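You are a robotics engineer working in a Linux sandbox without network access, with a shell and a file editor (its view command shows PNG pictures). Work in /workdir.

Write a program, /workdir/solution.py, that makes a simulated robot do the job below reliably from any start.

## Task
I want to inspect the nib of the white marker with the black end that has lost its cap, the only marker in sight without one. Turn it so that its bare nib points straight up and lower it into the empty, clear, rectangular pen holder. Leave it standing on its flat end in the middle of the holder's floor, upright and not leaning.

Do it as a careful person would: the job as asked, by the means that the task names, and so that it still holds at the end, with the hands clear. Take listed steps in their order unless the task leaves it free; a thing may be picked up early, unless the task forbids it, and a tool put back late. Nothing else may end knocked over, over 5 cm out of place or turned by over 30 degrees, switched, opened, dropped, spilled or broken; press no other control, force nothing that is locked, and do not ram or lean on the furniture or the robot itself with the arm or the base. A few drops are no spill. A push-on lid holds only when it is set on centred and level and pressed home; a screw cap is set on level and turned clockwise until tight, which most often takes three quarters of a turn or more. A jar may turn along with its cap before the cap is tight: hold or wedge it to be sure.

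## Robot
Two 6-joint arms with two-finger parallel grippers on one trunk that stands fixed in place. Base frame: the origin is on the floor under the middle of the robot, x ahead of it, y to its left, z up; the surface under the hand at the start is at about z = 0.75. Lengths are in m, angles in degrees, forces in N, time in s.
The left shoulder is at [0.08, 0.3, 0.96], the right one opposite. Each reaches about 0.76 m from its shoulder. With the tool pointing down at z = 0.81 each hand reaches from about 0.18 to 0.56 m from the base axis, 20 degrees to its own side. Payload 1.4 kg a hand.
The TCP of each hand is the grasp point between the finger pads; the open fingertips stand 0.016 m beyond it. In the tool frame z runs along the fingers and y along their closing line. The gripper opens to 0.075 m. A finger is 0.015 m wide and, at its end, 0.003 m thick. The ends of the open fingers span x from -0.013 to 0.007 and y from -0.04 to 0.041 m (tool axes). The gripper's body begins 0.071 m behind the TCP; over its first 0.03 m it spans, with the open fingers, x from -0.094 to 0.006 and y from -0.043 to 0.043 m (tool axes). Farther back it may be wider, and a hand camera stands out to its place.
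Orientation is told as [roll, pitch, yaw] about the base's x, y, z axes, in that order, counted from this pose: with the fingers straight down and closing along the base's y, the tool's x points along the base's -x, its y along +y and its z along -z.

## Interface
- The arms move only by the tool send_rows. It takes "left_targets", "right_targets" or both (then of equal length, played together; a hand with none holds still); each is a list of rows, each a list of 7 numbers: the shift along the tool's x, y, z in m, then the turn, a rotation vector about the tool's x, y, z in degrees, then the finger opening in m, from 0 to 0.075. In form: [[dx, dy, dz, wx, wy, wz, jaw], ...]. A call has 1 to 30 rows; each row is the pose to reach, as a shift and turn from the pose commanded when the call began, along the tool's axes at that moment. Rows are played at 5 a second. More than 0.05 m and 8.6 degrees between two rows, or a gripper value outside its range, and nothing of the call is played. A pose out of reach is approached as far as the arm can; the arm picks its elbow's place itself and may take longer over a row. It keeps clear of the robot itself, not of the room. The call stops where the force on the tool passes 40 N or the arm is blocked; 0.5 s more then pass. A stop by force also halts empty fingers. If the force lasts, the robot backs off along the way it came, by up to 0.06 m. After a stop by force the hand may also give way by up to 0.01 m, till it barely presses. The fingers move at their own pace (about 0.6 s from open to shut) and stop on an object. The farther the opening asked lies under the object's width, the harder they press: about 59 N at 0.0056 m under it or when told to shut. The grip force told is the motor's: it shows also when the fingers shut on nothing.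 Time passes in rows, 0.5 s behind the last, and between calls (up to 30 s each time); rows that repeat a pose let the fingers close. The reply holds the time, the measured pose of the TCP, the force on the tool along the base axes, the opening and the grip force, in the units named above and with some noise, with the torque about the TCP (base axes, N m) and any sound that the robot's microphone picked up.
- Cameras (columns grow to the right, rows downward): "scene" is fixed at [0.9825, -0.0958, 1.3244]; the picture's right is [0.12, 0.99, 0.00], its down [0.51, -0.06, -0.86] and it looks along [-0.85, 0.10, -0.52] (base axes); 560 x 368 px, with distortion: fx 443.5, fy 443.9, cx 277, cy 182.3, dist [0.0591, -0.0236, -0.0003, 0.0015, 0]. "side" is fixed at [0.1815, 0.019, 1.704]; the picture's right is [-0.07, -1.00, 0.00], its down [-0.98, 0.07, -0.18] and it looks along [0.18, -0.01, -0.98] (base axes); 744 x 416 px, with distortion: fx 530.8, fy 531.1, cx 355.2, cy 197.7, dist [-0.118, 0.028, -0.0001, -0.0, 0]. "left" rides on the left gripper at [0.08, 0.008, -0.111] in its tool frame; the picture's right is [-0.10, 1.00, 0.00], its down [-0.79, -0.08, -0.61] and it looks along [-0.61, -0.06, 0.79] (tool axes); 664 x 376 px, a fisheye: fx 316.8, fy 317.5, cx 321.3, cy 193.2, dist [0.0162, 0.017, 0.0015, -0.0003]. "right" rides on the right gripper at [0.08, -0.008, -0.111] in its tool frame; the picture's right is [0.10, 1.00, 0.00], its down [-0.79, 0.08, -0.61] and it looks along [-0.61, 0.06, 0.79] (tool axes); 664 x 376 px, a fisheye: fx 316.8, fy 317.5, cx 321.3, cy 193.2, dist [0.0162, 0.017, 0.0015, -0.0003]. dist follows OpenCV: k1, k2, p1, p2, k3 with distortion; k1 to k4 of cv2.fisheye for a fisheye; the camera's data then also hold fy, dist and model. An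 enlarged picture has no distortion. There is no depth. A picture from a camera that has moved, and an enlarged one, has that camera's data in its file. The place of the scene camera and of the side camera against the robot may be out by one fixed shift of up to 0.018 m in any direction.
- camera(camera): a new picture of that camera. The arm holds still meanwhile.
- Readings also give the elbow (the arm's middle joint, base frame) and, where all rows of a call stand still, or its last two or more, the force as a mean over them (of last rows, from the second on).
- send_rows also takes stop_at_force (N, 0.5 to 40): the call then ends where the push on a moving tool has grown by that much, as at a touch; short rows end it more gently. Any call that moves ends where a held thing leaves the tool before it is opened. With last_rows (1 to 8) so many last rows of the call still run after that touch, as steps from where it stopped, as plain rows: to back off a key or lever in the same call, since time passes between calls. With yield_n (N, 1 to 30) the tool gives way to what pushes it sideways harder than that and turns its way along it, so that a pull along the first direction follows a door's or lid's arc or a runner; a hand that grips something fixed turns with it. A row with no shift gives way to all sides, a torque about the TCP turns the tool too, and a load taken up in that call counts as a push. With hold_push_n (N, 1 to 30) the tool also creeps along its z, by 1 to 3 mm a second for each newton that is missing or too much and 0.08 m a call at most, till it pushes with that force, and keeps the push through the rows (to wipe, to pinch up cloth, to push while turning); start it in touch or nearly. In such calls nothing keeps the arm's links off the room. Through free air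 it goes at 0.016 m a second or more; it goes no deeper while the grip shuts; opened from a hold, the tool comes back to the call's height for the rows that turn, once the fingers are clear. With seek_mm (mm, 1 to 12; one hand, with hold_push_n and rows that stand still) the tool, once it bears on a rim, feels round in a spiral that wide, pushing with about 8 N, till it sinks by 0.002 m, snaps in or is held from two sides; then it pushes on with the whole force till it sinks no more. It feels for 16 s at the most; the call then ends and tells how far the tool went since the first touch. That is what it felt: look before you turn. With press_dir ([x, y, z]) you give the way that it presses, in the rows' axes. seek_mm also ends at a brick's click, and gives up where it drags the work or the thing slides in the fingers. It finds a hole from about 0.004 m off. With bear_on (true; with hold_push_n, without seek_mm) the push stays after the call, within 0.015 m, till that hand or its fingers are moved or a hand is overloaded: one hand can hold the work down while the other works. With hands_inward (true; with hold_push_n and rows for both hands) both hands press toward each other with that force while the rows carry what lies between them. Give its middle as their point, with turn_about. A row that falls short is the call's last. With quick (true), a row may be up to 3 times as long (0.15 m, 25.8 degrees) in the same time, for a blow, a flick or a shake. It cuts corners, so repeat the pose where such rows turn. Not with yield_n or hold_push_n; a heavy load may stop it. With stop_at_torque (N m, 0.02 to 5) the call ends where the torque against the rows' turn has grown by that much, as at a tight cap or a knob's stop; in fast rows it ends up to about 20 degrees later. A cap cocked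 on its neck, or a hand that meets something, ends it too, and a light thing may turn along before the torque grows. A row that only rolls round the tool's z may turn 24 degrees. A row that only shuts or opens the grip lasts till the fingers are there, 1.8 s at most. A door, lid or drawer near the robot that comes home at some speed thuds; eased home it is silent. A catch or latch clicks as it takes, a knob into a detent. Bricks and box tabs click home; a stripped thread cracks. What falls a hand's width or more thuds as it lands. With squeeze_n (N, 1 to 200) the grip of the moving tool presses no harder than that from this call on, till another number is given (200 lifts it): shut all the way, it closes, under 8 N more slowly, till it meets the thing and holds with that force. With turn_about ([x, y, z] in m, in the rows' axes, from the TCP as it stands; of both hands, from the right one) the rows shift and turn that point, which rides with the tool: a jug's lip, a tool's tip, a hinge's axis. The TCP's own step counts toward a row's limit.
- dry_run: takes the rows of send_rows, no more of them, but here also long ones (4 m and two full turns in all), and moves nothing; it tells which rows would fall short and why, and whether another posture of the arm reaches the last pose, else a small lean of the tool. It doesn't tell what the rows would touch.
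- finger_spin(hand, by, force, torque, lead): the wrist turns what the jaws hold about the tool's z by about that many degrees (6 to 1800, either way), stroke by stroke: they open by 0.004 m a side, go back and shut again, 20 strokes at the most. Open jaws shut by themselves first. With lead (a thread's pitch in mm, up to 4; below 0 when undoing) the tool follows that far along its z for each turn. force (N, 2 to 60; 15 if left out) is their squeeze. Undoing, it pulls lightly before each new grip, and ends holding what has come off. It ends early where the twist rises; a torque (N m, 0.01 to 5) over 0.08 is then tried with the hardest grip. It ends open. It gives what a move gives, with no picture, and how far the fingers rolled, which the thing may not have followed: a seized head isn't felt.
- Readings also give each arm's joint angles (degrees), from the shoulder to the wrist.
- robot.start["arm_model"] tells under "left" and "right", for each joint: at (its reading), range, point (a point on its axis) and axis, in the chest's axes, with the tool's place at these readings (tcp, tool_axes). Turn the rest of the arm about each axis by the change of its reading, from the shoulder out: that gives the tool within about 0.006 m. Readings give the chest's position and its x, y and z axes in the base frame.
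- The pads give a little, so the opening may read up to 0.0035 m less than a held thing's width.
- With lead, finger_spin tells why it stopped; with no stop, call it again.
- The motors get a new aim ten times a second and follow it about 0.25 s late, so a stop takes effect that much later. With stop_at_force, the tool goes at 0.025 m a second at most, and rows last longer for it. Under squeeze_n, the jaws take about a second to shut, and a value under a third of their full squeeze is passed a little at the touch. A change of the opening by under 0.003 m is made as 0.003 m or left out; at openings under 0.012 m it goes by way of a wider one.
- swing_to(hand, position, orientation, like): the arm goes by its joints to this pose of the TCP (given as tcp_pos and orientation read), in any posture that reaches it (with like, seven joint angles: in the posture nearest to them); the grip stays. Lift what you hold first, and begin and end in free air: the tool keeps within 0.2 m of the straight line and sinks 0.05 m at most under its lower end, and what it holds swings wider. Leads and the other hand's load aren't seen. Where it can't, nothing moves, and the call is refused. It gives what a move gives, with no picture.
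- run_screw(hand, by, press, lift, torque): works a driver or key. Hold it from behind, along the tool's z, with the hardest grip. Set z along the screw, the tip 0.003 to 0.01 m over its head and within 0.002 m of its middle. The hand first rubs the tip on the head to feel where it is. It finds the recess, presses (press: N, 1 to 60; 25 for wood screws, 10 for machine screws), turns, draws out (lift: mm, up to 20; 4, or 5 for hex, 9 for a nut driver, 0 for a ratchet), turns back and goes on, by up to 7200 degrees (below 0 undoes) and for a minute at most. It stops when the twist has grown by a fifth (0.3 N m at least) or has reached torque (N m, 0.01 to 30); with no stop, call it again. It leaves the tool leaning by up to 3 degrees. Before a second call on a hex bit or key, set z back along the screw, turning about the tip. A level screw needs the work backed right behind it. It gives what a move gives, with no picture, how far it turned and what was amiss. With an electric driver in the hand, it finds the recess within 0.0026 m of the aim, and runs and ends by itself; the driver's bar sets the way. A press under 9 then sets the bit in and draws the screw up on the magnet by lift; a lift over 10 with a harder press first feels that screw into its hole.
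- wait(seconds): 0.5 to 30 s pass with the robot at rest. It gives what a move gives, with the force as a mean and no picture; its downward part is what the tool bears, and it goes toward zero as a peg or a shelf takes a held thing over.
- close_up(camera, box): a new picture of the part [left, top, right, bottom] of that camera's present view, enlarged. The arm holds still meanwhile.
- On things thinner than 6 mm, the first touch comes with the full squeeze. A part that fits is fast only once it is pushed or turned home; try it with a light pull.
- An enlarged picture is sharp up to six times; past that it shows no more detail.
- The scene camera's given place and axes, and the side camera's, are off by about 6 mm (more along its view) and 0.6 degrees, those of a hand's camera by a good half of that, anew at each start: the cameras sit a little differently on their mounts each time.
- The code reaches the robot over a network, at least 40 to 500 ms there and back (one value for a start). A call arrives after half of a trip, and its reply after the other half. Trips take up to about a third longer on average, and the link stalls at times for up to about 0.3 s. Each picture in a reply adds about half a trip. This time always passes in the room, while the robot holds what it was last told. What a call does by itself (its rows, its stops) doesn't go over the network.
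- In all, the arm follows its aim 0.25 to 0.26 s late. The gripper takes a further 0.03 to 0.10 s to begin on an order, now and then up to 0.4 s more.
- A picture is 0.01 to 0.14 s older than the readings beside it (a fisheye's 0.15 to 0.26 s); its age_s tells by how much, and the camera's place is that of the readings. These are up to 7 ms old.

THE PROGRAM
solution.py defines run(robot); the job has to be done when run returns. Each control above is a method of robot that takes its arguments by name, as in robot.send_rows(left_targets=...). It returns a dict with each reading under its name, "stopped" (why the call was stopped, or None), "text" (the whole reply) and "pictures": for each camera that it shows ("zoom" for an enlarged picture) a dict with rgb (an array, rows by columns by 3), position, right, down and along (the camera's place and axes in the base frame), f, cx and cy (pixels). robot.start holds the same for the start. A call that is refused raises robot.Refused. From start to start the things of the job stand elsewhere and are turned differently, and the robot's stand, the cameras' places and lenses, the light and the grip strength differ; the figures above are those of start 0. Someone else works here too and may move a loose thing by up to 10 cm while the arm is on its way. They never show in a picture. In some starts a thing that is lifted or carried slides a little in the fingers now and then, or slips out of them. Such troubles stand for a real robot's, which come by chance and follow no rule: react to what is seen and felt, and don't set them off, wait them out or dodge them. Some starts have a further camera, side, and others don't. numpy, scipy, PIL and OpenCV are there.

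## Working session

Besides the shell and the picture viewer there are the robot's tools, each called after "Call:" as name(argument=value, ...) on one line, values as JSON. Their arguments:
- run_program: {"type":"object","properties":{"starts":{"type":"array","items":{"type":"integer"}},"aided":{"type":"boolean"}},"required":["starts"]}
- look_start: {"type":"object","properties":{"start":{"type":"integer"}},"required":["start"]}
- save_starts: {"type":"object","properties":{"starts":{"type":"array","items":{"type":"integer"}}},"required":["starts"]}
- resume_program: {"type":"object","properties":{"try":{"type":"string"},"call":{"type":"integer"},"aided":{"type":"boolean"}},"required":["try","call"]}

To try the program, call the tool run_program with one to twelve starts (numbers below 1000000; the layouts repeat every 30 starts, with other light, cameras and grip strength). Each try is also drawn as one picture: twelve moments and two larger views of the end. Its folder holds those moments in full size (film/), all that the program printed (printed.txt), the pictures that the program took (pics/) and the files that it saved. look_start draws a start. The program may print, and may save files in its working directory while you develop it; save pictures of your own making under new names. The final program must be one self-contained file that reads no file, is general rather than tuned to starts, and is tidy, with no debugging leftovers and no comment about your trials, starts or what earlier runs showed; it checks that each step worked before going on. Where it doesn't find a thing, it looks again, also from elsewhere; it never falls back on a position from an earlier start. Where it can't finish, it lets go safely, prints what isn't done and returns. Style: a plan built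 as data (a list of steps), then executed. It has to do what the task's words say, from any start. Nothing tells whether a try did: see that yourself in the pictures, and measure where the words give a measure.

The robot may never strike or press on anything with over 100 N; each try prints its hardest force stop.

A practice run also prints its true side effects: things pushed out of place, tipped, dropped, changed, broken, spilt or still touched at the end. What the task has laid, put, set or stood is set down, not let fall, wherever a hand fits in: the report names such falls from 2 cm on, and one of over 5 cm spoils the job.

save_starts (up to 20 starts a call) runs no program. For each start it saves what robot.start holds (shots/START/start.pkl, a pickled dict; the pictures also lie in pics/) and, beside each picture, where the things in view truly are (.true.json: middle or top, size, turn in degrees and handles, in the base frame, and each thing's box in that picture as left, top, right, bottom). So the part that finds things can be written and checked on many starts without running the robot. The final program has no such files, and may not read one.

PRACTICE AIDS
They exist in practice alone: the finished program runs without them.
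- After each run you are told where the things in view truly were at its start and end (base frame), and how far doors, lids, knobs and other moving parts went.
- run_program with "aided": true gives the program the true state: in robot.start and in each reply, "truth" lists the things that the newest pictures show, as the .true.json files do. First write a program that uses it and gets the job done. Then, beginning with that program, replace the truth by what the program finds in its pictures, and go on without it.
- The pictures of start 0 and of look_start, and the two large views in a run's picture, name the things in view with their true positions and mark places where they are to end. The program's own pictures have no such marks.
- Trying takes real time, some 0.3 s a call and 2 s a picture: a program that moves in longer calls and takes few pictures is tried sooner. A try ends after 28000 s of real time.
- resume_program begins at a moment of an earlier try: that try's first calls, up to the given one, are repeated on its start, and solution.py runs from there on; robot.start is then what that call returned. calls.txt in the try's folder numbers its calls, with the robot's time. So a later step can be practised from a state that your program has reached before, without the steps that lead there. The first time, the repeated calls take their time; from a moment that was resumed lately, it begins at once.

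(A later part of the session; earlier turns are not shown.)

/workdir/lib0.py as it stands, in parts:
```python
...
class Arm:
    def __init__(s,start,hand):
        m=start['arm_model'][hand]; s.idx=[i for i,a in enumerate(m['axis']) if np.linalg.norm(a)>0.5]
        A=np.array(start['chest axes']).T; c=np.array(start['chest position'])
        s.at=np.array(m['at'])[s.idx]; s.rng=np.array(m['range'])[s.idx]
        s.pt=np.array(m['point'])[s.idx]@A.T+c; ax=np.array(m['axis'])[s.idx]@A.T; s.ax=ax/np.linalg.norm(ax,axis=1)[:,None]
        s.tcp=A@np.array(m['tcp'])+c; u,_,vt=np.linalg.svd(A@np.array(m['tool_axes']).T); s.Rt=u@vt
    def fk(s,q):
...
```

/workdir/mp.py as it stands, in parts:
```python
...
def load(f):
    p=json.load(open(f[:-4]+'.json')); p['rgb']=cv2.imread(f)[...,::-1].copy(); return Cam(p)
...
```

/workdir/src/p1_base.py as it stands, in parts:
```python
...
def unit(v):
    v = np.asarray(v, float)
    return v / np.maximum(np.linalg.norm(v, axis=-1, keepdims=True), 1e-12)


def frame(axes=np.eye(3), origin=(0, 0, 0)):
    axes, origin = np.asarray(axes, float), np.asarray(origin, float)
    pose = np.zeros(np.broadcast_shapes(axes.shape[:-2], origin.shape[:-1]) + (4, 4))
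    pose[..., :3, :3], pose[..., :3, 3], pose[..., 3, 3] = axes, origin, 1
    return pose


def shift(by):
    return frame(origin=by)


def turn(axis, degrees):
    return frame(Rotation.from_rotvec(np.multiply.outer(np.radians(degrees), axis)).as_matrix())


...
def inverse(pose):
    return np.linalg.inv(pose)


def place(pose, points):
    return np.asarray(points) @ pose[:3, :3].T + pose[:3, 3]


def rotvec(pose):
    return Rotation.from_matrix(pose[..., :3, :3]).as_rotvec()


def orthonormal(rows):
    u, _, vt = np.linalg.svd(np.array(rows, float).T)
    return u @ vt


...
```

```bash
cd /workdir; cat > src/p3_arm.py <<'E'
# -------------------------------------------------------------- kinematics

DOWN = frame(np.diag([-1.0, 1.0, -1.0]))
JOINT_MARGIN = 8.0
FINGER_BALLS = np.array([(-1, 1, 8, 8), (-9, 4, -8, 16), (-2, 9, -35, 18), (-32, 6, -34, 19),
                         (-56, 8, -54, 18), (-82, 10, -60, 19), (-2, 12, -58, 17)]) / 1000
BODY_BALLS = np.array([(-16, 24, -74, 27), (-16, -24, -74, 27), (-72, 24, -74, 27), (-72, -24, -74, 27),
                       (-50, 0, -105, 42), (-43, 0, -160, 46), (8, 0, -122, 16), (34, 0, -122, 14),
                       (60, 0, -122, 14), (88, 0, -120, 20)]) / 1000


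class Arm:
    """One arm's joints, and the balls that stand for its bulk. All methods take stacks of postures."""

    def __init__(self, start, side):
        model = start["arm_model"][side]
        chest = frame(orthonormal(start["chest axes"]), start["chest position"])
        self.moving = [i for i, axis in enumerate(model["axis"]) if np.linalg.norm(axis) > 0.5]
        self.rest = np.array(model["at"])[self.moving]
        self.low, self.high = np.array(model["range"])[self.moving].T
        self.points = place(chest, model["point"])[self.moving]
        self.axes = unit(np.array(model["axis"])[self.moving] @ chest[:3, :3].T)
        self.tool = chest @ frame(orthonormal(model["tool_axes"]), model["tcp"])

    def chain(self, joints):
        pose, points, axes = np.eye(4), [], []
        for i, (point, axis) in enumerate(zip(self.points, self.axes)):
            pose = pose @ shift(point) @ turn(axis, joints[..., i] - self.rest[i]) @ shift(-point)
            points.append(pose[..., :3, :3] @ point + pose[..., :3, 3])
            axes.append(pose[..., :3, :3] @ axis)
        return pose @ self.tool, np.stack(points, -2), np.stack(axes, -2)

    def solve(self, goals, seed=None):
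        """Postures for tool poses, and the degrees each has to spare (negative: out of reach)."""
        joints = np.broadcast_to(self.rest if seed is None else seed, goals.shape[:-2] + (6,)).copy()
        for _ in range(22):
            tool, points, axes = self.chain(joints)
            miss = np.concatenate([(goals - tool)[..., :3, 3], 0.15 * rotvec(goals @ inverse(tool))], -1)
            jacobian = np.concatenate([np.cross(axes, tool[..., None, :3, 3] - points), 0.15 * axes], -1)
            normal = jacobian @ np.swapaxes(jacobian, -1, -2) + 1e-4 * np.eye(6)
            change = np.degrees(np.linalg.solve(normal, jacobian @ miss[..., None])[..., 0])
            change *= 25 / np.maximum(np.abs(change).max(-1, keepdims=True), 25)
            joints = np.clip(joints + change, self.low, self.high)
        spare = np.minimum(joints - self.low, self.high - joints).min(-1) - JOINT_MARGIN
        return joints, np.where(np.linalg.norm(miss, axis=-1) < 5e-4, spare, -90.0)

    def balls(self, joints, opening, held=None):
        """Rows of x, y, z and radius, fingers first; held is the marker's pose in the tool frame."""
        tool, points, _ = self.chain(joints)
        finger = FINGER_BALLS + [0, opening / 2, 0, 0]
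        local = np.vstack([np.stack([finger, finger * [1, -1, 1, 1]], 1).reshape(-1, 4), BODY_BALLS])
        if held is not None:
            spine = place(held, np.outer(np.linspace(0.008, 0.12, 7), Z))
            local = np.vstack([local, np.c_[spine, np.full(7, 0.011)]])
        centres = [local[:, :3] @ np.swapaxes(tool[..., :3, :3], -1, -2) + tool[..., None, :3, 3]]
        radii = list(local[:, 3])
        for a, b, share, radius in ((4, 4, 0, 0.04), (3, 3, 0, 0.055), (2, 3, 0.7, 0.045), (2, 3, 0.4, 0.045),
                                    (2, 2, 0, 0.065), (1, 2, 0.6, 0.045)):
            centres.append((1 - share) * points[..., a:a + 1, :] + share * points[..., b:b + 1, :])
            radii.append(radius)
        centres = np.concatenate(centres, -2)
        return np.concatenate([centres, np.broadcast_to(np.array(radii)[:, None], centres.shape[:-1] + (1,))], -1)


def gap_between(a, b):
    distance = np.linalg.norm(a[..., :, None, :3] - b[..., None, :, :3], axis=-1)
    return (distance - a[..., :, None, 3] - b[..., None, :, 3]).min((-1, -2))


def gap_to_desk(balls):
    return (balls[..., 2] - balls[..., 3]).min(-1) - DESK


def gap_to_holder(balls, holder):
    half = np.r_[HOLDER_INSIDE + 0.004, HOLDER_HEIGHT / 2]
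    outside = np.abs(place(inverse(holder), balls[..., :3]) - half[2] * Z) - half
    distance = np.linalg.norm(np.maximum(outside, 0), axis=-1) + np.minimum(outside.max(-1), 0)
    return (distance - balls[..., 3]).min(-1)


def gap_to_trunk(balls):
    return (balls[..., :len(BODY_BALLS) + 2 * len(FINGER_BALLS), 0].min(-1) - 0.17)


E
cat > ws.py <<'E'
exec(''.join(open(f'src/{p}.py').read() for p in('p1_base','p2_vision','p3_arm')))
import pickle,time
np.set_printoptions(precision=2,suppress=True,linewidth=200)
st=pickle.load(open('shots/0/start.pkl','rb')); L,R=Arm(st,'left'),Arm(st,'right')
def upper(al): return shift([-.004,0,.1])@turn(Y,-al)@DOWN
def lower(s,lean,flip): return shift([-(.0058-.0065*abs(np.sin(np.radians(lean)))),0,s])@turn(Y,-90-lean)@turn(Z,flip)@shift(-.016*Z)
for al in (20,25,30,35):
    print('alpha',al)
    for r in (.25,.3,.35,.4,.45,.5,.55,.6,.65):
        az=np.arange(-90,91,5)
        ok=np.ones(len(az),bool)
        for z in (.756,.885): ok&=R.solve(shift([.06+r,-.3,z])@turn(Z,az)@upper(al))[1]>0
        print('  ',r,''.join('#' if o else '.' for o in ok))
rng=np.random.default_rng(0);n=6000
for lean,flip in((0,0),(15,0),(30,0),(0,180),(-15,180)):
    tilt=rng.uniform(0,60,n);td=rng.uniform(-180,180,n);a=rng.uniform(-180,180,n);b=rng.uniform(-40,110,n)
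    pos=np.c_[np.full(n,.47),np.full(n,.05),np.full(n,.88)]
    M=shift(pos)@turn(Z,td)@turn(Y,tilt)@turn(Z,-td)@shift(-.06*Z)
    t=time.time()
    qa,sa=L.solve(M@turn(Z,a)@lower(.04,lean,flip));qb,sb=R.solve(M@turn(Z,b)@upper(27))
    ba,bb=L.balls(qa,.04),R.balls(qb,.04); g=gap_between(ba,bb)
    ok=(sa>0)&(sb>0)&(gap_to_desk(ba)>.025)&(gap_to_desk(bb)>.025)
    print(lean,flip,'reach',ok.sum(),'clear',(ok&(g>.012)).sum(),time.time()-t)
    ok&=g>.012
    for i in np.argsort(np.where(ok,tilt,999))[[0,1,2,5,10,20,40,80]]:
        if ok[i]: print('    tilt',tilt[i].round(),'dir',td[i].round(),'a',a[i].round(),'b',b[i].round(),'gap',g[i].round(3),qa[i].round(),qb[i].round())
E
python3 ws.py
```

```text
alpha 20
   0.25 #####################################
   0.3 #####################################
   0.35 .###################################.
   0.4 ...###############################...
   0.45 .......#######################.......
   0.5 ................#####................
   0.55 .....................................
   0.6 .....................................
   0.65 .....................................
alpha 25
   0.25 .###################################.
   0.3 .###################################.
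   0.35 ..#################################..
   0.4 ...###############################...
   0.45 .....###########################.....
   0.5 ..........#################..........
   0.55 .....................................
   0.6 .....................................
   0.65 .....................................
alpha 30
   0.25 ..#################################..
   0.3 .###################################.
   0.35 ..#################################..
   0.4 ...###############################...
   0.45 .....###########################.....
   0.5 .......#######################.......
   0.55 ...............#######...............
   0.6 .....................................
   0.65 .....................................
alpha 35
   0.25 ..#################################..
   0.3 ..#################################..
   0.35 ..#################################..
   0.4 ...###############################...
   0.45 ....#############################....
   0.5 ......#########################......
   0.55 ..........#################..........
   0.6 .....................................
   0.65 .....................................
0 0 reach 110 clear 110 2.354945421218872
    tilt 12.0 dir -96.0 a 84.0 b 108.0 gap 0.039 [  9.  57.  93.  17.  12. 103.] [ 33.  51.  47.  65.  55. -71.]
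    tilt 13.0 dir -105.0 a 74.0 b 107.0 gap 0.039 [ 9. 74. 55. 79. 15. 61.] [ 33.  47.  55.  59.  56. -69.]
    tilt 15.0 dir -83.0 a 76.0 b -23.0 gap 0.039 [ 9. 68. 66. 68. 15. 73.] [ 39.  48.  52.  60. 102.  64.]
    tilt 18.0 dir -110.0 a 87.0 b 38.0 gap 0.038 [  8.  52.  97.  12.  18. 104.] [37. 30. 89. 19. 82.  5.]
    tilt 21.0 dir -94.0 a 79.0 b 54.0 gap 0.039 [ 8. 60. 76. 53. 21. 83.] [ 33.  32.  86.  21.  66. -10.]
    tilt 25.0 dir -151.0 a 74.0 b -15.0 gap 0.041 [ 9. 70. 58. 66. 18. 56.] [ 47.  29.  92.  20. 121.  56.]
    tilt 39.0 dir -138.0 a 91.0 b 83.0 gap 0.038 [  9.  45. 105.  -4.  29.  96.] [ 36.  22. 117. -17.  68. -41.]
    tilt 51.0 dir -162.0 a 92.0 b 24.0 gap 0.039 [  8.  52. 105. -29.  20.  94.] [ 51.  27. 128. -51. 119.   2.]
15 0 reach 231 clear 209 2.1821484565734863
    tilt 0.0 dir 167.0 a 85.0 b 19.0 gap 0.028 [  9.  54.  94.  18.  15. 104.] [ 42.  49.  50.  56. 100.  21.]
    tilt 0.0 dir -18.0 a 83.0 b 53.0 gap 0.023 [ 9. 56. 89. 27. 15. 98.] [ 39.  48.  52.  54.  84. -12.]
    tilt 0.0 dir 152.0 a -142.0 b 64.0 gap 0.02 [ 54.  61.  79.  45. 165. -85.] [ 39.  49.  50.  56.  79. -23.]
    tilt 0.0 dir 141.0 a 75.0 b 88.0 gap 0.029 [ 9. 69. 64. 67. 16. 69.] [ 37.  59.  31.  72.  70. -48.]
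    tilt 1.0 dir 33.0 a 74.0 b 56.0 gap 0.026 [ 9. 72. 58. 76. 16. 64.] [ 39.  50.  48.  57.  82. -15.]
    tilt 5.0 dir 110.0 a -135.0 b 84.0 gap 0.025 [ 54.  71.  58.  73. 162. -63.] [ 39.  62.  24.  76.  76. -43.]
    tilt 10.0 dir -52.0 a -140.0 b -6.0 gap 0.021 [ 54.  67.  67.  68. 164. -77.] [ 40.  56.  35.  69. 100.  46.]
    tilt 25.0 dir -140.0 a 83.0 b 52.0 gap 0.022 [10. 46. 94. 24. 34. 89.] [ 39.  24. 104.   0.  84. -11.]
30 0 reach 389 clear 0 2.2112936973571777
0 180 reach 352 clear 83 2.18942928314209
    tilt 11.0 dir -47.0 a 108.0 b 80.0 gap 0.014 [ 14.  36. 128. -54.  32. -11.] [ 33.  57.  36.  68.  60. -40.]
    tilt 12.0 dir -70.0 a 84.0 b 93.0 gap 0.019 [ 11.  44.  94.  20.  11. -63.] [ 32.  53.  44.  65.  56. -54.]
    tilt 13.0 dir -63.0 a 76.0 b 56.0 gap 0.016 [  11.   62.   61.   78.   11. -103.] [ 34.  44.  60.  47.  69. -14.]
    tilt 16.0 dir -62.0 a 101.0 b 83.0 gap 0.016 [ 13.  33. 119. -29.  28. -26.] [ 31.  51.  49.  59.  54. -43.]
    tilt 17.0 dir -114.0 a 112.0 b 81.0 gap 0.013 [ 16.  33. 133. -58.  41. -26.] [ 34.  34.  81.  30.  63. -40.]
    tilt 22.0 dir -84.0 a 86.0 b 57.0 gap 0.013 [ 13.  41.  92.  28.  23. -66.] [ 31.  35.  82.  25.  62. -12.]
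    tilt 34.0 dir -169.0 a 97.0 b 87.0 gap 0.019 [ 12.  45. 125. -73.  20. -41.] [ 44.  24. 104.   4.  87. -50.]
    tilt 57.0 dir -109.0 a 145.0 b -28.0 gap 0.013 [ 37.  31. 143. -70.  98. -54.] [ 33.  23. 122. -22.  85.  77.]
-15 180 reach 187 clear 187 2.2281439304351807
    tilt 25.0 dir -84.0 a 100.0 b 22.0 gap 0.025 [ 11.  36. 122. -41.  23. -27.] [33. 33. 85. 23. 76. 22.]
    tilt 26.0 dir -72.0 a 119.0 b 99.0 gap 0.029 [ 17.  32. 137. -63.  47. -15.] [ 27.  50.  56.  56.  39. -62.]
    tilt 27.0 dir -52.0 a 104.0 b 80.0 gap 0.029 [ 12.  36. 125. -51.  27.  -8.] [ 28.  58.  40.  65.  44. -40.]
    tilt 28.0 dir -108.0 a 81.0 b 15.0 gap 0.025 [ 10.  48.  85.  43.  13. -89.] [ 36.  26. 100.   6.  86.  29.]
    tilt 29.0 dir -42.0 a 161.0 b 33.0 gap 0.025 [ 39.  29. 143. -70. 109.  -7.] [30. 59. 36. 64. 63.  9.]
    tilt 31.0 dir -116.0 a 103.0 b 41.0 gap 0.025 [ 12.  36. 127. -51.  26. -39.] [ 35.  24. 108.  -7.  76.   5.]
    tilt 35.0 dir -101.0 a 98.0 b 58.0 gap 0.026 [ 13.  31. 117. -16.  28. -51.] [ 29.  27. 106.  -8.  57.  -8.]
    tilt 43.0 dir -50.0 a 104.0 b -8.0 gap 0.025 [ 14.  29. 115.  -9.  35. -20.] [27. 66. 24. 76. 65. 45.]
```

```bash
cd /workdir && ls && cat src/p1_base.py src/p3_arm.py
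```

```text
ex1.py
ex2.py
ex3.py
fm.py
fr.py
g1.txt
g2.txt
gt.py
hm.npy
hm.py
lib0.py
mont.py
mp.py
pics
rect.py
runs
shots
solution.py
src
start0
summ.py
view
ws.py
"""Stand the uncapped marker, nib up, in the middle of the clear pen holder.

The barrel barely rises above the holder's rim, so it can only be lowered by
its nib end. One hand picks the marker up and turns it upright, the other takes
it from above, and the first then watches from the side. The arms' readings are
off by degrees, so every fine move is steered by fitting outline models to the
pictures: the marker against the fingers, or the marker against the holder.

Poses are 4x4 matrices; lengths are in metres and angles in degrees. The
marker's frame sits in its flat end with z toward the nib; the holder's frame
sits on the desk under its middle with x along its long side.
"""
from collections import namedtuple
from itertools import product

import cv2
import numpy as np
from scipy.ndimage import gaussian_filter1d
from scipy.spatial.transform import Rotation

X, Y, Z = np.eye(3)
DESK = 0.75

MARKER_LENGTH = 0.128
MARKER_RADIUS = 0.0086
HOLDER_HEIGHT = 0.102
HOLDER_FLOOR = 0.006
HOLDER_INSIDE = np.array([0.038, 0.0235])
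FULLY_OPEN = 0.075


# ---------------------------------------------------------------- geometry

def unit(v):
    v = np.asarray(v, float)
    return v / np.maximum(np.linalg.norm(v, axis=-1, keepdims=True), 1e-12)


def frame(axes=np.eye(3), origin=(0, 0, 0)):
    axes, origin = np.asarray(axes, float), np.asarray(origin, float)
    pose = np.zeros(np.broadcast_shapes(axes.shape[:-2], origin.shape[:-1]) + (4, 4))
    pose[..., :3, :3], pose[..., :3, 3], pose[..., 3, 3] = axes, origin, 1
    return pose


def shift(by):
    return frame(origin=by)


def turn(axis, degrees):
    return frame(Rotation.from_rotvec(np.multiply.outer(np.radians(degrees), axis)).as_matrix())


def turn_about(point, rotvec):
    return shift(point) @ frame(Rotation.from_rotvec(rotvec).as_matrix()) @ shift(-np.asarray(point))


def inverse(pose):
    return np.linalg.inv(pose)


def place(pose, points):
    return np.asarray(points) @ pose[:3, :3].T + pose[:3, 3]


def rotvec(pose):
    return Rotation.from_matrix(pose[..., :3, :3]).as_rotvec()


def orthonormal(rows):
    u, _, vt = np.linalg.svd(np.array(rows, float).T)
    return u @ vt


def angle_between(a, b):
    return np.degrees(np.arccos(np.clip(np.sum(unit(a) * unit(b), -1), -1, 1)))


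def swing(a, b):
    """The shortest rotation vector that takes direction a to direction b."""
    return unit(np.cross(a, b)) * np.radians(angle_between(a, b))


def heading(v):
    return np.degrees(np.arctan2(v[..., 1], v[..., 0]))


def blend(a, b, share):
    axes = Rotation.from_rotvec(share * rotvec(b @ inverse(a))).as_matrix() @ a[:3, :3]
    return frame(axes, a[:3, 3] + share * (b[:3, 3] - a[:3, 3]))


def apart(a, b):
    """Distance and angle between two poses."""
    return np.linalg.norm(a[:3, 3] - b[:3, 3]), np.degrees(np.linalg.norm(rotvec(b @ inverse(a))))


# -------------------------------------------------------------- kinematics

DOWN = frame(np.diag([-1.0, 1.0, -1.0]))
JOINT_MARGIN = 8.0
FINGER_BALLS = np.array([(-1, 1, 8, 8), (-9, 4, -8, 16), (-2, 9, -35, 18), (-32, 6, -34, 19),
                         (-56, 8, -54, 18), (-82, 10, -60, 19), (-2, 12, -58, 17)]) / 1000
BODY_BALLS = np.array([(-16, 24, -74, 27), (-16, -24, -74, 27), (-72, 24, -74, 27), (-72, -24, -74, 27),
                       (-50, 0, -105, 42), (-43, 0, -160, 46), (8, 0, -122, 16), (34, 0, -122, 14),
                       (60, 0, -122, 14), (88, 0, -120, 20)]) / 1000


class Arm:
    """One arm's joints, and the balls that stand for its bulk. All methods take stacks of postures."""

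    def __init__(self, start, side):
        model = start["arm_model"][side]
        chest = frame(orthonormal(start["chest axes"]), start["chest position"])
        self.moving = [i for i, axis in enumerate(model["axis"]) if np.linalg.norm(axis) > 0.5]
        self.rest = np.array(model["at"])[self.moving]
        self.low, self.high = np.array(model["range"])[self.moving].T
        self.points = place(chest, model["point"])[self.moving]
        self.axes = unit(np.array(model["axis"])[self.moving] @ chest[:3, :3].T)
        self.tool = chest @ frame(orthonormal(model["tool_axes"]), model["tcp"])

    def chain(self, joints):
        pose, points, axes = np.eye(4), [], []
        for i, (point, axis) in enumerate(zip(self.points, self.axes)):
            pose = pose @ shift(point) @ turn(axis, joints[..., i] - self.rest[i]) @ shift(-point)
            points.append(pose[..., :3, :3] @ point + pose[..., :3, 3])
            axes.append(pose[..., :3, :3] @ axis)
        return pose @ self.tool, np.stack(points, -2), np.stack(axes, -2)

    def solve(self, goals, seed=None):
        """Postures for tool poses, and the degrees each has to spare (negative: out of reach)."""
        joints = np.broadcast_to(self.rest if seed is None else seed, goals.shape[:-2] + (6,)).copy()
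        for _ in range(22):
            tool, points, axes = self.chain(joints)
            miss = np.concatenate([(goals - tool)[..., :3, 3], 0.15 * rotvec(goals @ inverse(tool))], -1)
            jacobian = np.concatenate([np.cross(axes, tool[..., None, :3, 3] - points), 0.15 * axes], -1)
            normal = jacobian @ np.swapaxes(jacobian, -1, -2) + 1e-4 * np.eye(6)
            change = np.degrees(np.linalg.solve(normal, jacobian @ miss[..., None])[..., 0])
            change *= 25 / np.maximum(np.abs(change).max(-1, keepdims=True), 25)
            joints = np.clip(joints + change, self.low, self.high)
        spare = np.minimum(joints - self.low, self.high - joints).min(-1) - JOINT_MARGIN
        return joints, np.where(np.linalg.norm(miss, axis=-1) < 5e-4, spare, -90.0)

    def balls(self, joints, opening, held=None):
        """Rows of x, y, z and radius, fingers first; held is the marker's pose in the tool frame."""
        tool, points, _ = self.chain(joints)
        finger = FINGER_BALLS + [0, opening / 2, 0, 0]
        local = np.vstack([np.stack([finger, finger * [1, -1, 1, 1]], 1).reshape(-1, 4), BODY_BALLS])
        if held is not None:
            spine = place(held, np.outer(np.linspace(0.008, 0.12, 7), Z))
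            local = np.vstack([local, np.c_[spine, np.full(7, 0.011)]])
        centres = [local[:, :3] @ np.swapaxes(tool[..., :3, :3], -1, -2) + tool[..., None, :3, 3]]
        radii = list(local[:, 3])
        for a, b, share, radius in ((4, 4, 0, 0.04), (3, 3, 0, 0.055), (2, 3, 0.7, 0.045), (2, 3, 0.4, 0.045),
                                    (2, 2, 0, 0.065), (1, 2, 0.6, 0.045)):
            centres.append((1 - share) * points[..., a:a + 1, :] + share * points[..., b:b + 1, :])
            radii.append(radius)
        centres = np.concatenate(centres, -2)
        return np.concatenate([centres, np.broadcast_to(np.array(radii)[:, None], centres.shape[:-1] + (1,))], -1)


def gap_between(a, b):
    distance = np.linalg.norm(a[..., :, None, :3] - b[..., None, :, :3], axis=-1)
    return (distance - a[..., :, None, 3] - b[..., None, :, 3]).min((-1, -2))


def gap_to_desk(balls):
    return (balls[..., 2] - balls[..., 3]).min(-1) - DESK


def gap_to_holder(balls, holder):
    half = np.r_[HOLDER_INSIDE + 0.004, HOLDER_HEIGHT / 2]
    outside = np.abs(place(inverse(holder), balls[..., :3]) - half[2] * Z) - half
    distance = np.linalg.norm(np.maximum(outside, 0), axis=-1) + np.minimum(outside.max(-1), 0)
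    return (distance - balls[..., 3]).min(-1)


def gap_to_trunk(balls):
    return (balls[..., :len(BODY_BALLS) + 2 * len(FINGER_BALLS), 0].min(-1) - 0.17)
```

```bash
cd /workdir && cat src/p2_vision.py
```

```text
# ------------------------------------------------------------------ vision

WIRE, WHITE, BLACK = range(3)
Outline = namedtuple("Outline", "points along outward kind")
Fit = namedtuple("Fit", "pose middle covariance support seen outline")


class View:
    """A picture as two maps, 'pale' (against yellow wood) and 'light', with its lens."""

    def __init__(self, picture, mount=np.zeros(3)):
        self.axes = orthonormal([picture[k] for k in ("right", "down", "along")])
        self.eye = np.array(picture["position"], float) + self.axes @ mount
        self.focal = np.array([picture["f"], picture.get("fy", picture["f"])], float)
        self.centre = np.array([picture["cx"], picture["cy"]], float)
        self.fisheye = picture.get("model") == "fisheye"
        self.lens = np.r_[picture.get("dist", []), np.zeros(5)][:5]
        rgb = np.asarray(picture["rgb"], np.float32)
        rgb = rgb / max(float(np.median(rgb.max(2))), 60.0)
        self.maps = np.dstack([rgb[..., 2] - 0.6 * rgb[..., 0], (rgb[..., 0] + rgb[..., 1]) / 2])
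        self.size = np.array(rgb.shape[1::-1])

    def project(self, points):
        x, y, z = np.moveaxis((points - self.eye) @ self.axes, -1, 0)
        k = self.lens
        if self.fisheye:
            r = np.hypot(x, y) + 1e-12
            a = np.minimum(np.arctan2(r, z), 1.5)
            gain = a * np.polyval([k[3], k[2], k[1], k[0], 1], a * a) / r
            u, v = x * gain, y * gain
        else:
            x, y = x / np.maximum(z, 1e-3), y / np.maximum(z, 1e-3)
            r2 = np.minimum(x * x + y * y, 1.2)
            gain = np.polyval([k[4], k[1], k[0], 1], r2)
            u = x * gain + 2 * k[2] * x * y + k[3] * (r2 + 2 * x * x)
            v = y * gain + 2 * k[3] * x * y + k[2] * (r2 + 2 * y * y)
        return np.stack([u, v], -1) * self.focal + self.centre

    def shows(self, points, border=2):
        pixels = self.project(points)
        return np.all((pixels >= border) & (pixels <= self.size - 1 - border), -1)

    def sample(self, points):
        pixels = np.clip(self.project(points), -1, self.size).astype(np.float32)
        return cv2.remap(self.maps, pixels[..., 0], pixels[..., 1], cv2.INTER_LINEAR,
                         borderMode=cv2.BORDER_REPLICATE)


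def outline_of(samples):
    points, along, outward, kind = (np.array(column) for column in zip(*samples))
    return Outline(points, unit(along), outward, kind)


def stroke(a, b, count, kind, outward=Z):
    a, b = np.array(a), np.array(b)
    return [(a + (b - a) * (i + 0.5) / count, b - a, outward, kind) for i in range(count)]


def holder_outline(eye=None):
    """The holder's pale edges: three loops, rounded at three corners, and four posts."""
    a, b, r = 0.0407, 0.0263, 0.009
    samples = []
    for z in (0.0021, 0.0904, 0.1006):
        samples += stroke((0.003 - a, -b, z), (a - r, -b, z), 12, WIRE)
        samples += stroke((a, r - b, z), (a, b - r, z), 7, WIRE)
        samples += stroke((a - r, b, z), (r - a, b, z), 12, WIRE)
        samples += stroke((-a, b - r, z), (-a, 0.003 - b, z), 7, WIRE)
        for (sx, sy), t in product(((1, -1), (1, 1), (-1, 1)), np.radians([28, 62])):
            point = [sx * (a - r + r * np.cos(t)), sy * (b - r + r * np.sin(t)), z]
            samples.append((point, [-sx * np.sin(t), sy * np.cos(t), 0], Z, WIRE))
    for x, y in product((-0.038, 0.038), (-0.0236, 0.0236)):
        samples += stroke((x, y, 0.007), (x, y, 0.088), 14, WIRE)
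    return outline_of(samples)


def marker_outline(eye, span=(-1, 1)):
    """The marker's silhouette and colour steps as seen from eye, between two heights."""
    toward = unit([eye[0], eye[1], 0])
    across = np.cross(Z, toward)
    samples = []
    for low, high, r_low, r_high, count, kind in (
            (0.0045, 0.0085, 0.0082, 0.0082, 2, BLACK), (0.011, 0.103, MARKER_RADIUS, MARKER_RADIUS, 24, WHITE),
            (0.107, 0.1135, 0.0059, 0.0056, 3, WHITE), (0.1145, 0.122, 0.0052, 0.0029, 3, WHITE),
            (0.1235, 0.1265, 0.0021, 0.0017, 1, BLACK)):
        slope = (r_high - r_low) / (high - low)
        cosine = np.clip((r_low + slope * (eye[2] - low)) / np.hypot(*eye[:2]), -0.9, 0.9)
        for side in (-1, 1):
            radial = cosine * toward + side * np.sqrt(1 - cosine ** 2) * across
            samples += stroke(low * Z + r_low * radial, high * Z + r_high * radial, count, kind, radial)
    round_foot = np.linspace(-50, 50, 5)
    for z, radius, angles, outward, kind in (
            (0.0, 0.0068, round_foot + 180 * (eye[2] < 0), -Z, BLACK),
            (0.009, 0.0084, round_foot, Z, BLACK),
            (0.105, 0.0084, (-122, 122) if eye[2] > 0.105 else (-58, 58), Z, WHITE),
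            (0.1225, 0.0024, (-20, 20), -Z, BLACK), (MARKER_LENGTH, 0.0, (0, 0), Z, BLACK)):
        for t in np.radians(angles):
            radial = np.cos(t) * toward + np.sin(t) * across
            samples.append((z * Z + radius * radial, np.cross(Z, radial), outward, kind))
    return outline_of([s for s in samples if span[0] <= s[0][2] <= span[1]])


def finger_outline(eye=None):
    """The edges of the fully open fingers as their own camera sees them, in the tool frame."""
    corners = np.array([(-8, 37.7, 15), (-40, 39.3, -20), (6, 40.85, 14), (7.5, 42.45, -6), (10, 49.9, -35),
                        (6, 39, 15.7)]) / 1000
    samples = []
    for side in (-1, 1):
        inner_tip, inner_root, outer_tip, knee, outer_root, tip = corners * [1, side, 1]
        samples += stroke(inner_tip, inner_root, 10, BLACK, -side * Y)
        samples += stroke(outer_tip, knee, 5, BLACK, side * Y) + stroke(knee, outer_root, 7, BLACK, side * Y)
        samples += stroke(tip - 0.0005 * Y, tip + 0.0005 * Y, 3, BLACK, Z)
    return outline_of(samples)


def edge_strength(view, pose, outline, reach, fine):
    """How well each offset across each outline point looks like its kind of edge, from 0 to 1."""
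    points = place(pose, outline.points)
    along = outline.along @ pose[:3, :3].T
    normal = unit(np.cross(along, points - view.eye))
    normal *= np.where(np.sum(normal * (outline.outward @ pose[:3, :3].T), 1) < 0, -1, 1)[:, None]
    grain = max(np.linalg.norm(points.mean(0) - view.eye) / view.focal[0], 0.0004)
    step = grain / (2 if fine else 1)
    offsets = np.arange(-int(reach / step) - 4, int(reach / step) + 5) * step
    lines = points[:, None] + normal[:, None] * offsets[:, None]
    profile = np.mean([view.sample(lines + s * along[:, None]) for s in (-0.0008, 0, 0.0008)], 0)
    profile = gaussian_filter1d(profile, 0.9 * grain / step, axis=1)

    def beside(distance):
        k, index = max(1, round(distance / step)), np.arange(len(offsets))
        return profile[:, np.maximum(index - k, 0)], profile[:, np.minimum(index + k, index[-1])]

    inner, outer = (p[..., 0] for p in beside(0.0013 + 1.2 * grain))
    wire = (profile[..., 0] - 0.35 * np.minimum(inner, outer) - 0.65 * np.maximum(inner, outer)) / 0.15
    inner, outer = beside(grain)
    paler, lighter = np.moveaxis(inner - outer, -1, 0)
    white = np.maximum(paler, 0.4 * np.abs(lighter)) / 0.3
    strength = np.choose(outline.kind[:, None], [wire, white, -lighter / 0.3])
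    seen = view.shows(points)
    return np.tanh(np.maximum(strength, 0)) * seen[:, None], offsets, points, normal, seen


def fit_outline(view, model, pose, slack, swivel):
    """Move a model from pose, by about slack and swivel, till its outline lies on the picture's edges."""
    spread = np.r_[[slack] * 3, [np.radians(swivel)] * 3]
    prior = np.diag(spread ** -2.0)
    moved = np.zeros(6)
    rng = np.random.default_rng(0)
    for stage in range(5):
        outline = model(place(inverse(pose), view.eye))
        search = stage < 2
        scale = (1.0, 0.3)[stage] if search else 0.0
        reach = 0.005 + scale * 2.5 * (slack + 0.05 * spread[3])
        strength, offsets, points, normal, seen = edge_strength(view, pose, outline, reach, not search)
        step, middle = offsets[1] - offsets[0], points.mean(0)
        jacobian = np.c_[normal, np.cross(points - middle, normal)]
        peaked = strength ** 2 if search else strength ** 4

        def at(table, twists):
            index = np.clip(np.rint((twists @ jacobian.T - offsets[0]) / step).astype(int), 0, len(offsets) - 1)
            return table[np.arange(len(table)), index]

        def descend(twist, widths):
            for width in np.maximum(widths, step):
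                pull = peaked * np.exp(-0.5 * ((offsets - (jacobian @ twist)[:, None]) / width) ** 2)
                mass = pull.sum(1) + 1e-9
                weight = 0.5 / width ** 2 * mass / (mass + 0.1 * width / step)
                information = jacobian.T @ (jacobian * weight[:, None]) + prior
                twist = np.linalg.solve(information, jacobian.T @ (weight * (pull @ offsets) / mass) - prior @ moved)
            return twist, information

        def merit(table, twists):
            return at(table, twists).sum(1) / max(seen.sum(), 1) - 0.002 * np.sum(((twists + moved) / spread) ** 2, 1)

        if search:
            twists = rng.normal(size=(12000 if stage == 0 else 2000, 6)) * spread * scale
            twists[0] = 0
            best = twists[np.argsort(-merit(gaussian_filter1d(strength, 0.0012 / step, axis=1), twists))[:14]]
            best = np.array([descend(t, [0.002, 0.0015, 0.001, 0.001, 0.0007, 0.0007])[0] for t in best])
            twist = best[np.argmax(merit(strength, best))]
        else:
            twist, information = descend(np.zeros(6), [0.0008] + [0.0005] * 5)
        pose = shift(twist[:3]) @ turn_about(middle, twist[3:]) @ pose
        moved += twist
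    return Fit(pose, middle, np.linalg.inv(information), at(strength, twist[None])[0], seen, outline)


def support(fit, low=-1, high=1):
    """The share of the outline's visible points, between two heights, that the picture bears out."""
    height = fit.outline.points[:, 2]
    chosen = fit.seen & (height >= low) & (height <= high)
    return float(np.minimum(fit.support[chosen] / 0.6, 1).mean()) if chosen.any() else 0.0


CELL = 0.002
GRID = np.stack(np.meshgrid(np.arange(0.16, 0.80, CELL), np.arange(-0.56, 0.56, CELL), indexing="ij"), -1)


def plane_map(view, height):
    """The picture's paleness on a level plane, and where the picture covers that plane."""
    points = np.dstack([GRID, np.full(GRID.shape[:2], height)])
    return view.sample(points)[..., 0], view.shows(points)


def moved_map(image, by):
    matrix = np.array([[1, 0, -by[1] / CELL], [0, 1, -by[0] / CELL]])
    return cv2.warpAffine(image, matrix, image.shape[::-1], borderMode=cv2.BORDER_REPLICATE)


def streak_map(image, along, length, width):
    """Where the image holds a pale streak of this direction and width, darker on both sides."""
    half = int(length / CELL / 2) + 1
    cells = np.stack(np.mgrid[-half:half + 1, -half:half + 1], -1) * CELL
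    across = np.array([-along[1], along[0]])
    kernel = (np.abs(cells @ along) <= length / 2) * np.exp(-0.5 * (cells @ across / (width / 4)) ** 2)
    mean = cv2.filter2D(image, -1, (kernel / kernel.sum()).astype(np.float32))
    return mean - np.maximum(moved_map(mean, across * width * 1.15), moved_map(mean, -across * width * 1.15))


def peaks(scores, angles, count):
    """The best separate places in a stack of score maps, as (x, y, angle)."""
    best, which = np.max(scores, 0), np.argmax(scores, 0)
    found = []
    for _ in range(count):
        cell = np.unravel_index(np.argmax(best), best.shape)
        if best[cell] <= 0:
            break
        found.append((*GRID[cell], angles[which[cell]]))
        best[np.linalg.norm(GRID - GRID[cell], axis=-1) < 0.03] = 0
    return found


def marker_guesses(view):
    """Poses at which a short pale bar lies on the desk, each both ways round."""
    pale, covered = plane_map(view, DESK + MARKER_RADIUS)
    angles, scores = np.arange(0, 180, 10), []
    for angle in angles:
        along = turn(Z, angle)[:2, 0]
        bar = np.tanh(streak_map(pale, along, 0.04, 0.018) / 0.4)
        body = np.minimum(moved_map(bar, along * 0.027), moved_map(bar, -along * 0.027))
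        beyond = np.maximum(moved_map(bar, along * 0.085), moved_map(bar, -along * 0.085))
        scores.append((body - 0.5 * np.maximum(beyond, 0)) * covered)
    return [shift([x, y, DESK + MARKER_RADIUS]) @ turn(Z, angle + flip) @ turn(Y, 90) @ shift(-0.06 * Z)
            for x, y, angle in peaks(np.array(scores), angles, 3) for flip in (0, 180)]


def holder_guesses(view):
    """Poses at which two thin pale rectangles lie one above the other."""
    angles = np.arange(0, 180, 10)
    scores = np.zeros((len(angles),) + GRID.shape[:2], np.float32)
    for height, weight in ((HOLDER_HEIGHT - 0.002, 1.0), (0.002, 0.6)):
        pale, covered = plane_map(view, DESK + height)
        lines = [cv2.dilate(np.tanh(np.maximum(streak_map(pale, turn(Z, a)[:2, 0], 0.03, 0.005), 0) / 0.12) * covered,
                            np.ones((3, 3), np.uint8)) for a in angles]
        for i, angle in enumerate(angles):
            axes, crosswise = turn(Z, angle)[:2, :2], lines[(i + len(angles) // 2) % len(angles)]
            for side in (-1, 1):
                scores[i] += weight * moved_map(crosswise, axes @ [side * 0.0407, 0])
                for x in (-0.016, 0.016):
                    scores[i] += weight * 0.6 * moved_map(lines[i], axes @ [x, side * 0.0263])
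    return [shift([x, y, DESK]) @ turn(Z, angle) for x, y, angle in peaks(scores, angles, 4)]
```

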